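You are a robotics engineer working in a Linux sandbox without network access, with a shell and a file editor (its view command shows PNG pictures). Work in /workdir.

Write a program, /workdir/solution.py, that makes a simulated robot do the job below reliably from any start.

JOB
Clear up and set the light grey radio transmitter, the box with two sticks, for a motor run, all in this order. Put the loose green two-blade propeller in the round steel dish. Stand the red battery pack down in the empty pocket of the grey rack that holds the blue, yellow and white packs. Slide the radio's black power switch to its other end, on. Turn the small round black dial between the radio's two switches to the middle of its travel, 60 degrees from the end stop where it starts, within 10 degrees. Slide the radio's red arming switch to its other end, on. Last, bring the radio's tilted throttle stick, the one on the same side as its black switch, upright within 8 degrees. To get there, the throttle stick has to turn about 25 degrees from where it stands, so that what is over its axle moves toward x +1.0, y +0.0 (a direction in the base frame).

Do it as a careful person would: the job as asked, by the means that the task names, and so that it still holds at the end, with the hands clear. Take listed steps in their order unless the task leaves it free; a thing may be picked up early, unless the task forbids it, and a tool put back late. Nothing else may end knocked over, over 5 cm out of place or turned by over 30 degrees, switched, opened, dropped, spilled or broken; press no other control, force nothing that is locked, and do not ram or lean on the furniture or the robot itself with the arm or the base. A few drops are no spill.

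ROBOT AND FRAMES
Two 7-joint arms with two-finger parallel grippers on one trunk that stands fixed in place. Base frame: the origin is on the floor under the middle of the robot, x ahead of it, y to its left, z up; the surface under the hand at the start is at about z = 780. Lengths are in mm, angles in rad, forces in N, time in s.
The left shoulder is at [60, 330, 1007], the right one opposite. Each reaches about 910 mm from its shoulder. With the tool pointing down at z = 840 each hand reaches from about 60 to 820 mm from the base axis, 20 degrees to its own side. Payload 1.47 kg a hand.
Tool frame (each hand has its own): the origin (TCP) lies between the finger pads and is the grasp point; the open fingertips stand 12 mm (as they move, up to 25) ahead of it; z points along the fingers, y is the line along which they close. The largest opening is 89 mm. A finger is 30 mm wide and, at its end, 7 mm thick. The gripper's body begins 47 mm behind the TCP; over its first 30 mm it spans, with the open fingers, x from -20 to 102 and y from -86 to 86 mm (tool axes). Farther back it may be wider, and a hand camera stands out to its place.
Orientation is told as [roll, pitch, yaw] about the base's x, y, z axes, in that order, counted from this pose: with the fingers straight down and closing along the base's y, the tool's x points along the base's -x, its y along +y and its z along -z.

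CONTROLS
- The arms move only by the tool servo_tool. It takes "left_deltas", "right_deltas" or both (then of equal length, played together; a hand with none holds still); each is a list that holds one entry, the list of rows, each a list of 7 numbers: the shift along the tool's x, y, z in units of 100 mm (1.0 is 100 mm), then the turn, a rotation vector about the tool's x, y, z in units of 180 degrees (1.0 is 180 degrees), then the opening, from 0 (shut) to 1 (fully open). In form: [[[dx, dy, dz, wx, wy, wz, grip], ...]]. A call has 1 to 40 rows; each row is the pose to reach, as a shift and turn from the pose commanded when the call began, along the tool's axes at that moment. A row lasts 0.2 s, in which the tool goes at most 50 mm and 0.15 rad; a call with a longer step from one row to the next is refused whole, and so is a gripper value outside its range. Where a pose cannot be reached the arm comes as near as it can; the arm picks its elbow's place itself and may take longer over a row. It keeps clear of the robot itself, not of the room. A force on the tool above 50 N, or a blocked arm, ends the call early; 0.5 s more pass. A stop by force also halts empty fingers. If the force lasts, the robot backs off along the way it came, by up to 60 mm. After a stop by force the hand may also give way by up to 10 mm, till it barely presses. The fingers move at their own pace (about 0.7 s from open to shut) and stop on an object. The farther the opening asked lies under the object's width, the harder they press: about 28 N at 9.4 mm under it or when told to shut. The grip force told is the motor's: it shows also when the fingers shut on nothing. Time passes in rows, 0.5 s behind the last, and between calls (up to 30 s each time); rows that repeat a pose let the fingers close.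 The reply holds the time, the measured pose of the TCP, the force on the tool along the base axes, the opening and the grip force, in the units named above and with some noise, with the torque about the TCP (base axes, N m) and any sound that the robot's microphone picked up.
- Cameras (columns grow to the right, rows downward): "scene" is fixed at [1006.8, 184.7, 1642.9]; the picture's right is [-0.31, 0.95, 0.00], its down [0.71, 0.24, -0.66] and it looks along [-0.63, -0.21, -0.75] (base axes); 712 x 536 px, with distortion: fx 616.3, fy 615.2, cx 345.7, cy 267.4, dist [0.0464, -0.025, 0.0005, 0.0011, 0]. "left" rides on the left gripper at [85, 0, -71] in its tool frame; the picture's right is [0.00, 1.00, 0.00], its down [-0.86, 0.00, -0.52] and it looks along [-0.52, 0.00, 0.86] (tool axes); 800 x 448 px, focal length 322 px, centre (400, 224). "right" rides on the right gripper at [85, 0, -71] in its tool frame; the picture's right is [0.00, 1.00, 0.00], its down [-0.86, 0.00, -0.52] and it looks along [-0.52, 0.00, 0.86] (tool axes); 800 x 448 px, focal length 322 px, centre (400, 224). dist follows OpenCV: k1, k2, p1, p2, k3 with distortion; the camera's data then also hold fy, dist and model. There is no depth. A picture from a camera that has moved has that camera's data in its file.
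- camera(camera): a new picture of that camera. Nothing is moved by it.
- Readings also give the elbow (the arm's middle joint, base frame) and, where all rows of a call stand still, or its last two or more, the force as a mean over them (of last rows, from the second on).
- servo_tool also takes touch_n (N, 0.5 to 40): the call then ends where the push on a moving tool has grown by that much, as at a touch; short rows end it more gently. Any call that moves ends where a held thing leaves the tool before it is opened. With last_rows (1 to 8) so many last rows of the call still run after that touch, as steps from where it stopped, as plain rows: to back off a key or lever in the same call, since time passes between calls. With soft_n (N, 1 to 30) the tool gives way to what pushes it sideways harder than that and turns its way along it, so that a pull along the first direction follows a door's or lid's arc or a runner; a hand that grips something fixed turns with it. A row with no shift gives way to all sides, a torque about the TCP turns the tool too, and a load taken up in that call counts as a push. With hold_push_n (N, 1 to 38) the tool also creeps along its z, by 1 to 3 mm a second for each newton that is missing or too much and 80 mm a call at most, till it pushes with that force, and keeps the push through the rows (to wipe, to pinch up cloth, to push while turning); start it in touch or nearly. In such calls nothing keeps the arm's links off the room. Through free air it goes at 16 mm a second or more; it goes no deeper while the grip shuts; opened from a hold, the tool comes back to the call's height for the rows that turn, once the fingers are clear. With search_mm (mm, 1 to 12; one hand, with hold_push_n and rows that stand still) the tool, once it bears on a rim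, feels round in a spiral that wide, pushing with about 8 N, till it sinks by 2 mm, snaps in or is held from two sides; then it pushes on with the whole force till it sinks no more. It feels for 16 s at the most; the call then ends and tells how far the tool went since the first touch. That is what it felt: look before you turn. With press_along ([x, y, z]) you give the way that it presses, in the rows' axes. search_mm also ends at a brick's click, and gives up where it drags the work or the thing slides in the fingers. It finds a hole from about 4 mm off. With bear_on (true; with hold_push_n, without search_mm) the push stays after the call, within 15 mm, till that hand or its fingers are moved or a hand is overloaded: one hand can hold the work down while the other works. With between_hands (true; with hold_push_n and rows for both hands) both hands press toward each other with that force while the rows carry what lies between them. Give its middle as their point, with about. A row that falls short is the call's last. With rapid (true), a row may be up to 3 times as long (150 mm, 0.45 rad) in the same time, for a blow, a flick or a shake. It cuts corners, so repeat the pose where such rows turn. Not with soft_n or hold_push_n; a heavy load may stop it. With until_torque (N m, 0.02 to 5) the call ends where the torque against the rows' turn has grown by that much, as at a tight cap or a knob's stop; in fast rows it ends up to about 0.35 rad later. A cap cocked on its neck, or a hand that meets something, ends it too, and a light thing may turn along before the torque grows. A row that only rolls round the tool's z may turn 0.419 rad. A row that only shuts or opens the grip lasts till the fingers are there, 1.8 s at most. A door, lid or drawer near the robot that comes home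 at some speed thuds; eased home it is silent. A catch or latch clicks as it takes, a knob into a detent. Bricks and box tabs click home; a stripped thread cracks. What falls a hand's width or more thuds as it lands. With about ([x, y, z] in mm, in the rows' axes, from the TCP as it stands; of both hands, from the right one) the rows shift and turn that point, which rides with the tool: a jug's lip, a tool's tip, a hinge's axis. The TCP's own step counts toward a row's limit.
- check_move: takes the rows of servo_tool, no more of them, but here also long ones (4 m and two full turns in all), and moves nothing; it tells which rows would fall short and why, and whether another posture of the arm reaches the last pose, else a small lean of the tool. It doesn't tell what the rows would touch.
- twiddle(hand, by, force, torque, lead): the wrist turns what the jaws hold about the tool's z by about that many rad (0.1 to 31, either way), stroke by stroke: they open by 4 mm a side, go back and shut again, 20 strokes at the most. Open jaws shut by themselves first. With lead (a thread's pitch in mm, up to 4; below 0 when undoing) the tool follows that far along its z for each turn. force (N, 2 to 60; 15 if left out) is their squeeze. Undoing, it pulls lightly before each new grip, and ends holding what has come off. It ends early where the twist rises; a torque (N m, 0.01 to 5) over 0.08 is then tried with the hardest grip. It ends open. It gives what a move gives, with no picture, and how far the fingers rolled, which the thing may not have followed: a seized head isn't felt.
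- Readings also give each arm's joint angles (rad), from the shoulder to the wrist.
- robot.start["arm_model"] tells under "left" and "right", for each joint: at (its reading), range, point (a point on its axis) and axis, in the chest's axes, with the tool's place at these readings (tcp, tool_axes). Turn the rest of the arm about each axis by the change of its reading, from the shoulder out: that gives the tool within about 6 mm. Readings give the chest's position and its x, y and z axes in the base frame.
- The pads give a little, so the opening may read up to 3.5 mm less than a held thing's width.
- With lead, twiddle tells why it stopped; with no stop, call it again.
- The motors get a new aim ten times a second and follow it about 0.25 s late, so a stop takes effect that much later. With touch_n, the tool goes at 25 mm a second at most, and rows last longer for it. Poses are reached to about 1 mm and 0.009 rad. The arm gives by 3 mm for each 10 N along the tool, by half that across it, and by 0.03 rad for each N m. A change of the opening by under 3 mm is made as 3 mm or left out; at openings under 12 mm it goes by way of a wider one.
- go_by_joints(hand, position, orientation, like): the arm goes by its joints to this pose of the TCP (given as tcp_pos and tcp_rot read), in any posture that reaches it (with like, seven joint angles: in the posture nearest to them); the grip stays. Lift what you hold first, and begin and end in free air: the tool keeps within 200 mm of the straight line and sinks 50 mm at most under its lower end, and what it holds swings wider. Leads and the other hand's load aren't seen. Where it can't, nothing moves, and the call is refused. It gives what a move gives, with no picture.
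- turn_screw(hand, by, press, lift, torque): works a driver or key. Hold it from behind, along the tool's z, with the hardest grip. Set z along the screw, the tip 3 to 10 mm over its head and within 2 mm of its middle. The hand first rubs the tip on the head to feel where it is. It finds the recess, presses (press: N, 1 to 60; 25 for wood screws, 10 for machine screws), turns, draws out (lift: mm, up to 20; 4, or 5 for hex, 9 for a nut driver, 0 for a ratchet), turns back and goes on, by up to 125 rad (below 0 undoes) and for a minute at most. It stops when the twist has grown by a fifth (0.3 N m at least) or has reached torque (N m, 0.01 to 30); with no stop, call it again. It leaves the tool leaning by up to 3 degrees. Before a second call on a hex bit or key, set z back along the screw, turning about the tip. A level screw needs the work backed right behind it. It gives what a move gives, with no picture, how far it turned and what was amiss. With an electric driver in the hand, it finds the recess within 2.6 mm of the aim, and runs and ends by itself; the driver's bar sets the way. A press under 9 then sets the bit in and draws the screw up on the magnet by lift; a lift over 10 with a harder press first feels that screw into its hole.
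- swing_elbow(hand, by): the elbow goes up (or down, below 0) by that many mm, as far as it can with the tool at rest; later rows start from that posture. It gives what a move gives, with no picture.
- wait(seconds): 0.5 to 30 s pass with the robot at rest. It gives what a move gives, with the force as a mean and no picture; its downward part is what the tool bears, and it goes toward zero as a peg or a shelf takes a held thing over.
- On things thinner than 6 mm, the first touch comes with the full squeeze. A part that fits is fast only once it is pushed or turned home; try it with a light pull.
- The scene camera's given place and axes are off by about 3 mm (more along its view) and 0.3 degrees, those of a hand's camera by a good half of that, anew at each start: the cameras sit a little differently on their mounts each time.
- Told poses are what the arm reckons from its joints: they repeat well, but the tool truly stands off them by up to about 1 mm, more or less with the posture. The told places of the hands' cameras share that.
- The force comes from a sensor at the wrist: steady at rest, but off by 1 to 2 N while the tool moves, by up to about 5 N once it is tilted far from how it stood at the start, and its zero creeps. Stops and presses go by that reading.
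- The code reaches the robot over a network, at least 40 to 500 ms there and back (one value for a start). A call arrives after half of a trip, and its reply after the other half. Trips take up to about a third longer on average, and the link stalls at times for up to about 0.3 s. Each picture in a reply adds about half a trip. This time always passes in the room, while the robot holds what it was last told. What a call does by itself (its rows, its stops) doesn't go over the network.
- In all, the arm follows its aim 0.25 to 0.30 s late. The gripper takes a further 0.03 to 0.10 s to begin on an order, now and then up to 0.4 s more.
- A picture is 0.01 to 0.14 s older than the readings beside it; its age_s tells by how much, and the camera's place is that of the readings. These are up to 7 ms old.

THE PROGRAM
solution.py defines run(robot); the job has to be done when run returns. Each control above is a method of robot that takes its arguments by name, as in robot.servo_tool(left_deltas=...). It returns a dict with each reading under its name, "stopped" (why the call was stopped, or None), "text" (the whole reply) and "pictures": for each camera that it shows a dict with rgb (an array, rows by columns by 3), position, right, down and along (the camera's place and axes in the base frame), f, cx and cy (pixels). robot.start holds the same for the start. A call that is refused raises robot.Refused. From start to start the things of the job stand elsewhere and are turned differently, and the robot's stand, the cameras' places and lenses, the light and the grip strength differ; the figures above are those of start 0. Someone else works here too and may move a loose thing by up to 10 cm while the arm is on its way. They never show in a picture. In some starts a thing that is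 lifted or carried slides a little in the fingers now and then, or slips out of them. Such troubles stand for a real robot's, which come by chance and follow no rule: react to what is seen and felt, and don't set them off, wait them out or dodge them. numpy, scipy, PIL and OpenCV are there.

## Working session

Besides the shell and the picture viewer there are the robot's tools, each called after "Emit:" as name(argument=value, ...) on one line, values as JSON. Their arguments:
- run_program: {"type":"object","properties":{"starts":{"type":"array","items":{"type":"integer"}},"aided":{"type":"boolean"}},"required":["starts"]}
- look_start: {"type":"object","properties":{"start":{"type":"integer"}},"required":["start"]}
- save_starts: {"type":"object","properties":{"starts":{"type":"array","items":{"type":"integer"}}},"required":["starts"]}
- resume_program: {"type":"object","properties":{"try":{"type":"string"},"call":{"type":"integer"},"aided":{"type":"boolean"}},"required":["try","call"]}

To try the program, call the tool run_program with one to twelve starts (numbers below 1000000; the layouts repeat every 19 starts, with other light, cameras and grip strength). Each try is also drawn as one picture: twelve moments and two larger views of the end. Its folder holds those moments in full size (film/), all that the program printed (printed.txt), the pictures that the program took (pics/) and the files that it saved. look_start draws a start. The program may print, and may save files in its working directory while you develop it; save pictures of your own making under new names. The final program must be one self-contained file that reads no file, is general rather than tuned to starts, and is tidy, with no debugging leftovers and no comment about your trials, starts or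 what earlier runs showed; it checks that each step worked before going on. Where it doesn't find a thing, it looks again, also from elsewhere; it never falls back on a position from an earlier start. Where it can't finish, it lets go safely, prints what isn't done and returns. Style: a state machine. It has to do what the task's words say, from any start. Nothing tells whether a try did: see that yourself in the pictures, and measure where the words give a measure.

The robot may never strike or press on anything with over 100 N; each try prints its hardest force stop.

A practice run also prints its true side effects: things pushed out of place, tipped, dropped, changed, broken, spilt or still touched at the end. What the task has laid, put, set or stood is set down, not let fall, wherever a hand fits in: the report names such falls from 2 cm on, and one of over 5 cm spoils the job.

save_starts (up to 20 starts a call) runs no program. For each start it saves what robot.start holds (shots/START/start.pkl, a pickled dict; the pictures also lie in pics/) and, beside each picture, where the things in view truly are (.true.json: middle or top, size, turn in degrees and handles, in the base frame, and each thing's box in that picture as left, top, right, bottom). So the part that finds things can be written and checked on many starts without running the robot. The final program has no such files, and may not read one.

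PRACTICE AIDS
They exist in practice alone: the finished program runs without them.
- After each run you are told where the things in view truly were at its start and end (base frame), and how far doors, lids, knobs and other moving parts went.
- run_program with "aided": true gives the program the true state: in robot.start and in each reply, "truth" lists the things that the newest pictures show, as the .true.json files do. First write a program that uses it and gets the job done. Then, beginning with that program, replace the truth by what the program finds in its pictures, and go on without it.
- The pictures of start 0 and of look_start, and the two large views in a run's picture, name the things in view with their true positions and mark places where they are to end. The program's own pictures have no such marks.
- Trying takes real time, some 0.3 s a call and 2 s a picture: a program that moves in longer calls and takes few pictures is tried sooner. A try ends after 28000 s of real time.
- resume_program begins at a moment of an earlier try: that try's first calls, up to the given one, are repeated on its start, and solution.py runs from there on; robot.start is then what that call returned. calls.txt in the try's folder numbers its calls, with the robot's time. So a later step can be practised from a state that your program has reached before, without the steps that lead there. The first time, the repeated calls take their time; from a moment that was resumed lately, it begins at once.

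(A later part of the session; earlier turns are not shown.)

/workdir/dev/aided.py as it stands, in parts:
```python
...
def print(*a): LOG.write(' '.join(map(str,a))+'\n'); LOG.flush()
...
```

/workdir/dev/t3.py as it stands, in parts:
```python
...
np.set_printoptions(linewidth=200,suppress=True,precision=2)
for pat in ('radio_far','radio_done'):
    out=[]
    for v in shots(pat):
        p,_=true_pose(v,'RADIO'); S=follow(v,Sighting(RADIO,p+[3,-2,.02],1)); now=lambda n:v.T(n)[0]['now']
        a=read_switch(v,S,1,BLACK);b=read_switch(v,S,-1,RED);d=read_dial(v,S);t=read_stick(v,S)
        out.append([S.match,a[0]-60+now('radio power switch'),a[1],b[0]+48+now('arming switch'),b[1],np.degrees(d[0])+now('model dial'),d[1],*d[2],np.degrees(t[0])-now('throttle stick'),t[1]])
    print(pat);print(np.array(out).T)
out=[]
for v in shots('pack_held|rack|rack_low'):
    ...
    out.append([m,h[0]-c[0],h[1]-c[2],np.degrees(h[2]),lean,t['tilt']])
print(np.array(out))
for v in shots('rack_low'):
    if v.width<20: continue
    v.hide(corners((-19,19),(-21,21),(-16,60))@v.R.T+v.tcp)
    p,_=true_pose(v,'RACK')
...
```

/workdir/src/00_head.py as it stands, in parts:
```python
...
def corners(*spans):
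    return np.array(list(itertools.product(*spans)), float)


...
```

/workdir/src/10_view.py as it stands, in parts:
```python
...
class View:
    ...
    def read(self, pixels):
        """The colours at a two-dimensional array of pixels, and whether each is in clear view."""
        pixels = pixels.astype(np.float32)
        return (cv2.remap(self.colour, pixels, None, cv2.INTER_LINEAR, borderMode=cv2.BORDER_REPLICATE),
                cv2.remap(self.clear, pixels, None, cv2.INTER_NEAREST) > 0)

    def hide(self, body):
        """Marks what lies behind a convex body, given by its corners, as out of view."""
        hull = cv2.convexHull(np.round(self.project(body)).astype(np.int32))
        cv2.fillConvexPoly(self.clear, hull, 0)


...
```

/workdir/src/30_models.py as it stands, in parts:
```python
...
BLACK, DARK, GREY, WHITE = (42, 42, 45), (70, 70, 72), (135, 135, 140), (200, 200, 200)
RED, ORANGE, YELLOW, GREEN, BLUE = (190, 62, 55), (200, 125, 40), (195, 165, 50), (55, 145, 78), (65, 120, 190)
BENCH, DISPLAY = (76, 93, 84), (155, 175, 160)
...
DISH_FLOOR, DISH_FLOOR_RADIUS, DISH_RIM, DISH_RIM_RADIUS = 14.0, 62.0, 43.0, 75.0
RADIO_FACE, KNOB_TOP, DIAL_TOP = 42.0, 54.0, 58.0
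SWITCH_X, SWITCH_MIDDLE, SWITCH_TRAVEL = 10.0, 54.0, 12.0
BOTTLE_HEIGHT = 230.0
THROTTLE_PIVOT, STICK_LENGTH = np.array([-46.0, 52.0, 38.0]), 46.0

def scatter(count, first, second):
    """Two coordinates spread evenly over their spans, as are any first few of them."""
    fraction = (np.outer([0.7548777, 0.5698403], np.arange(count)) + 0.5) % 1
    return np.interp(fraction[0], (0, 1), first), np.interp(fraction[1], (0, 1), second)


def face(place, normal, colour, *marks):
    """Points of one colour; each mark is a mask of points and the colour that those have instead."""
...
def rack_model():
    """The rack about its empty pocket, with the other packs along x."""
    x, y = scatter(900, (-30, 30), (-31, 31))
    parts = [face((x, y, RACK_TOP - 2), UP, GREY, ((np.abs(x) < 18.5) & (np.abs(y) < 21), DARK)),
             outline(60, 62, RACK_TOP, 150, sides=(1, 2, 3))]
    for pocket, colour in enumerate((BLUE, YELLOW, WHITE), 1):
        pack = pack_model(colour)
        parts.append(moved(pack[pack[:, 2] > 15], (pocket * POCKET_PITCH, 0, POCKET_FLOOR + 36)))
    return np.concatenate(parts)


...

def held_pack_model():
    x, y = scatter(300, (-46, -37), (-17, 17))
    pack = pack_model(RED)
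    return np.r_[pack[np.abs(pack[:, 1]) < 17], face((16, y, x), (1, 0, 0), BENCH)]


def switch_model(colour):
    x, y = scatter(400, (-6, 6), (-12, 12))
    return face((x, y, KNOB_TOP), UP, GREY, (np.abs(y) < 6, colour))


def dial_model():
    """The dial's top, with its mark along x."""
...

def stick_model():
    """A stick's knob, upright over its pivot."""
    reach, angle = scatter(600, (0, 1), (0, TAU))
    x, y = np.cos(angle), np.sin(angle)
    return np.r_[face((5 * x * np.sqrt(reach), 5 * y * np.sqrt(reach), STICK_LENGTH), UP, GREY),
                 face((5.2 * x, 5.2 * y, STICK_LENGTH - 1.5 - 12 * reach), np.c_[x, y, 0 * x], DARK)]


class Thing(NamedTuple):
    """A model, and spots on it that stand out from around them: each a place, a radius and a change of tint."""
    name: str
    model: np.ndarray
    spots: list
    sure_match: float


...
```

```bash
cd /workdir; python - <<'E'
s=open('src/30_models.py').read()
a=s.index('def held_pack_model(');b=s.index('def switch_model(')
s=s[:a]+'''def held_pack_model():
    """The pack as the hand's camera sees it: between black fingers, its lower part against the bench."""
    y, z = scatter(1200, (-24, 24), (-44, 34))
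    beside = (np.abs(y) > 18) & (z < -10)
    front = face((15.8, y, z), (1, 0, 0), BLACK, (beside | (z < -35.5), BENCH))[(np.abs(y) < 18) | (z < -10)]
    y, z = scatter(500, (-22, 22), (19, 34))
    band = face((16.5, y, z), (1, 0, 0), BLACK, ((z > 23) & (z < 31) & (np.abs(y) < 18.7), RED))
    x, y = scatter(700, (-14, 14), (-20, 20))
    return np.r_[front[front[:, 2] < 19], band, face((x, y, 36), UP, BLACK, ((np.abs(x) < 6.2) & (np.abs(y) < 17), RED))]


'''+s[b:]
a=s.index('def stick_model(');b=s.index('class Thing(')
s=s[:a]+'''def stick_model():
    """A stick's light top against its gimbal, upright over the pivot."""
    x, y = scatter(800, (-8, 8), (-8, 8))
    return face((x, y, STICK_LENGTH), UP, BLACK, (np.hypot(x, y) < 5.2, GREY))[np.hypot(x, y) < 8]


'''+s[b:]
s=s.replace('38.0]), 46.0','38.0]), 42.0').replace('42.0, 54.0, 58.0','42.0, 53.0, 57.0')
s=s.replace('''UP, GREY, ((np.abs(x) < 18.5) & (np.abs(y) < 21), DARK)),''','''UP, GREY, ((np.abs(x) < 19) & (np.abs(y) < 21), BLACK)),''')
open('src/30_models.py','w').write(s)
s=open('dev/t3.py').read()
s=s.replace("v.hide(corners((-19,19),(-21,21),(-16,60))","v.hide(corners((-80,19),(-21,21),(-16,60))").replace("for pat in ('radio_far','radio_done'):","for pat in ('radio_far','radio_done','dial_hover','dial_done'):").replace("now=lambda n:v.T(n)[0]['now']","now=lambda n:v.T(n)[0]['now'] if v.T(n) else np.nan").replace('print(np.array(out))','print(np.array(out).T.round(1))').replace("print(np.array(out).T)\n","print(np.array(out).T[5:])\n")
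open('dev/t3.py','w').write(s)
E
cd dev; python t3.py
```

```text
radio_far
[[-3.72 -7.48 -4.35 -4.73 -3.97 -5.91 -5.12 -6.45 -2.2  -4.08 -8.11 -3.08 -4.3 ]
 [ 0.84  0.81  0.86  0.86  0.89  0.81  0.86  0.85  0.86  0.85  0.85  0.87  0.87]
 [ 0.09  0.34  0.4   0.41 -0.36  0.11  0.    0.34  0.37  0.16 -0.62  0.23  0.16]
 [-0.41 -0.38 -0.47 -0.3  -0.31 -0.66 -0.56 -0.62 -0.44 -0.53 -0.62 -0.45 -0.12]
 [ 0.    0.    0.   -0.5   0.    0.5   0.    0.    0.    0.    0.    0.    0.  ]
 [ 0.8   0.84  0.81  0.83  0.75  0.81  0.82  0.82  0.83  0.84  0.8   0.84  0.84]]
radio_done
[[ 1.34  0.01  0.66  0.4   0.19  1.27  0.98  0.92  1.23  1.07  0.92 -0.81]
 [ 0.88  0.86  0.89  0.89  0.85  0.89  0.89  0.89  0.88  0.88  0.89  0.9 ]
 [-0.06  0.22  0.34  0.66 -0.16 -0.11  0.19  0.12  0.02 -0.64  0.    0.22]
 [ 0.04  0.16  0.01  0.09  0.02 -0.23 -0.05  0.06  0.02  0.19  0.09  0.31]
 [-4.1  12.1  -2.   -3.9  -2.2  -3.5  11.9  27.5  12.2  -3.7  12.6  -1.9 ]
 [ 0.29  0.23  0.33  0.26  0.34  0.23  0.25  0.27  0.25  0.29  0.25  0.68]]
dial_hover
[[-3.22 -5.91 -2.36 -4.73 -1.13 -4.9  -0.11 -2.2  -2.36 -1.61  0.04 -1.07 -2.95]
 [ 0.89  0.88  0.92  0.91  0.92  0.89  0.93  0.92  0.92  0.91  0.9   0.91  0.92]
 [ 0.16  0.5   0.75  1.   -0.2   0.47 -0.06  0.68  0.67  0.47 -0.69  0.02  0.52]
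 [-0.72 -1.   -0.21 -1.19 -0.26 -0.75  0.33 -0.5  -0.44 -0.42  0.38 -0.48 -0.19]
 [ 1.5   1.    0.5   1.    0.5   1.5   1.    0.5   0.5   0.5   0.5   2.5   1.  ]
 [ 0.86  0.81  0.71  0.84  0.45  0.82  0.53  0.69  0.73  0.65  0.56  0.3   0.69]]
dial_done
[[-5.54 -3.09 -3.32 -4.93 -2.96  0.29 -2.91 -3.12 -3.35  0.42 -1.96 -1.1 ]
 [ 0.89  0.87  0.92  0.9   0.88  0.94  0.91  0.92  0.91  0.92  0.91  0.93]
 [-0.12  0.17  0.3   0.09  0.03  0.2  -0.25  0.03 -0.25 -0.17 -1.03 -0.19]
 [-0.23 -0.62 -0.77 -0.72 -0.56 -0.53 -1.   -1.03 -1.19 -0.3  -0.19 -0.62]
 [ 3.    3.    2.    3.    3.5   1.    1.    1.5   1.    1.   57.    1.5 ]
 [ 0.59  0.42  0.64  0.45  0.31  0.56  0.66  0.75  0.68  0.56  0.32  0.56]]
[[  0.9   0.7   0.7   0.9   0.8   0.8   0.7   0.8   0.7   0.9   0.6   0.6   0.8   0.8   0.8   0.8   0.8   0.8   0.8   0.8   0.8   0.9   0.8   0.8   0.9   0.7   0.6   0.9   0.9   0.8   0.7   0.9
    0.9   0.9   0.9   0.9   0.8]
 [  0.4  -2.4   2.3  -0.4  -0.8   0.4  -0.6 -28.5  -1.6  -0.4  -1.5  -1.5  -0.8  -1.1  -1.1  -0.9  -1.3  -1.2  -0.9  -1.3  -1.4  -0.   -0.7   0.4  -0.7  -0.4   0.1   0.3  -1.9  -1.9  -1.   -1.7
   -0.6  -0.2   0.   -0.   -0.8]
 [  0.7   1.4   0.2   0.2   1.3   1.2   0.7  51.2   0.5   1.    1.6   1.    1.7   1.9   1.4   0.1   0.1   0.2   1.2   0.6   0.9   0.5   0.7  -0.    0.7   1.1   1.5   1.2   1.8   0.8   1.    1.5
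    0.6   0.2  -1.   -0.6   0.5]
 [ -0.4  -0.7   2.9  -0.3  -0.2   0.6  -0.1  40.1  -1.9  -0.3  -0.1   0.2  -0.3  -0.3  -0.   -0.4  -0.8  -1.   -0.2  -0.3   0.3   0.2  -0.4   0.3   0.3   0.5   0.4  -0.4  -0.8  -1.2  -0.1  -0.7
   -0.2 -17.3 -17.4 -17.4  -0.3]
 [  0.    0.    0.   -0.2   0.    0.    0.1   0.1   0.1  -0.1  -0.1  -0.1   0.   -0.1  -0.2   0.    0.2  -0.3   0.    0.1   0.    0.    0.   -0.1   0.2  -0.1  -0.1   0.    0.1   0.1  -0.1   0.1
    0.1  17.3  17.4  17.3   0.2]
 [  0.    0.    0.    0.    0.    0.    0.    0.    0.    0.    0.    0.    0.    0.    0.    0.    0.    0.    0.    0.    1.    0.    0.    0.    0.    0.    0.    0.    0.    0.    0.    0.
    0.    0.    0.    0.    0. ]]
005_start1/14_rack_low.pkl 0.7 [-1.6  0.6] -0.9 along [0.66 0.26 0.68 0.16 0.24 0.28 0.   0.18 0.4 ]
005_start10/14_rack_low.pkl 0.73 [ 0.  -0.5] 0.7 against [0.7  0.7  0.66 0.1  0.44 0.17 0.27 0.09 0.17]
005_start11/14_rack_low.pkl 0.8 [-1.3  1. ] -0.9 along [0.78 0.78 0.76 0.15 0.25 0.23 0.   0.05 0.4 ]
005_start2/14_rack_low.pkl 0.74 [-1.2 -0.2] 0.2 against [0.65 0.72 0.71 0.14 0.46 0.2  0.28 0.03 0.15]
005_start3/14_rack_low.pkl 0.74 [-0.2 -0.1] -0.0 against [0.74 0.71 0.77 0.08 0.5  0.2  0.27 0.1  0.15]
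005_start4/14_rack_low.pkl 0.8 [-0.   1.8] -0.3 along [0.8  0.39 0.77 0.11 0.28 0.25 0.   0.28 0.4 ]
005_start6/19_rack_low.pkl 0.77 [-0.6  0.8] 0.1 against [0.74 0.74 0.75 0.13 0.49 0.17 0.26 0.05 0.15]
005_start7/17_rack_low.pkl 0.7 [-0.3  0.2] 1.6 along [0.79 0.34 0.68 0.22 0.29 0.17 0.   0.33 0.42]
005_start8/14_rack_low.pkl 0.72 [ 0.3 -0.2] 0.0 against [ 0.7   0.7  -0.18  0.07  0.42  0.19  0.29  0.09  0.15]
005_start9/14_rack_low.pkl 0.71 [-0.5 -0.5] 0.1 against [0.71 0.68 0.72 0.1  0.43 0.22 0.25 0.14 0.14]
004_start0/14_rack_low.pkl 0.76 [-0.1  1.2] 1.3 along [0.89 0.31 0.74 0.21 0.31 0.06 0.   0.27 0.42]
004_start12/14_rack_low.pkl 0.3 [-1.8  0.1] 1.2 along [0.59 0.31 0.25 0.   0.26 0.23 0.   0.11 0.22]
```

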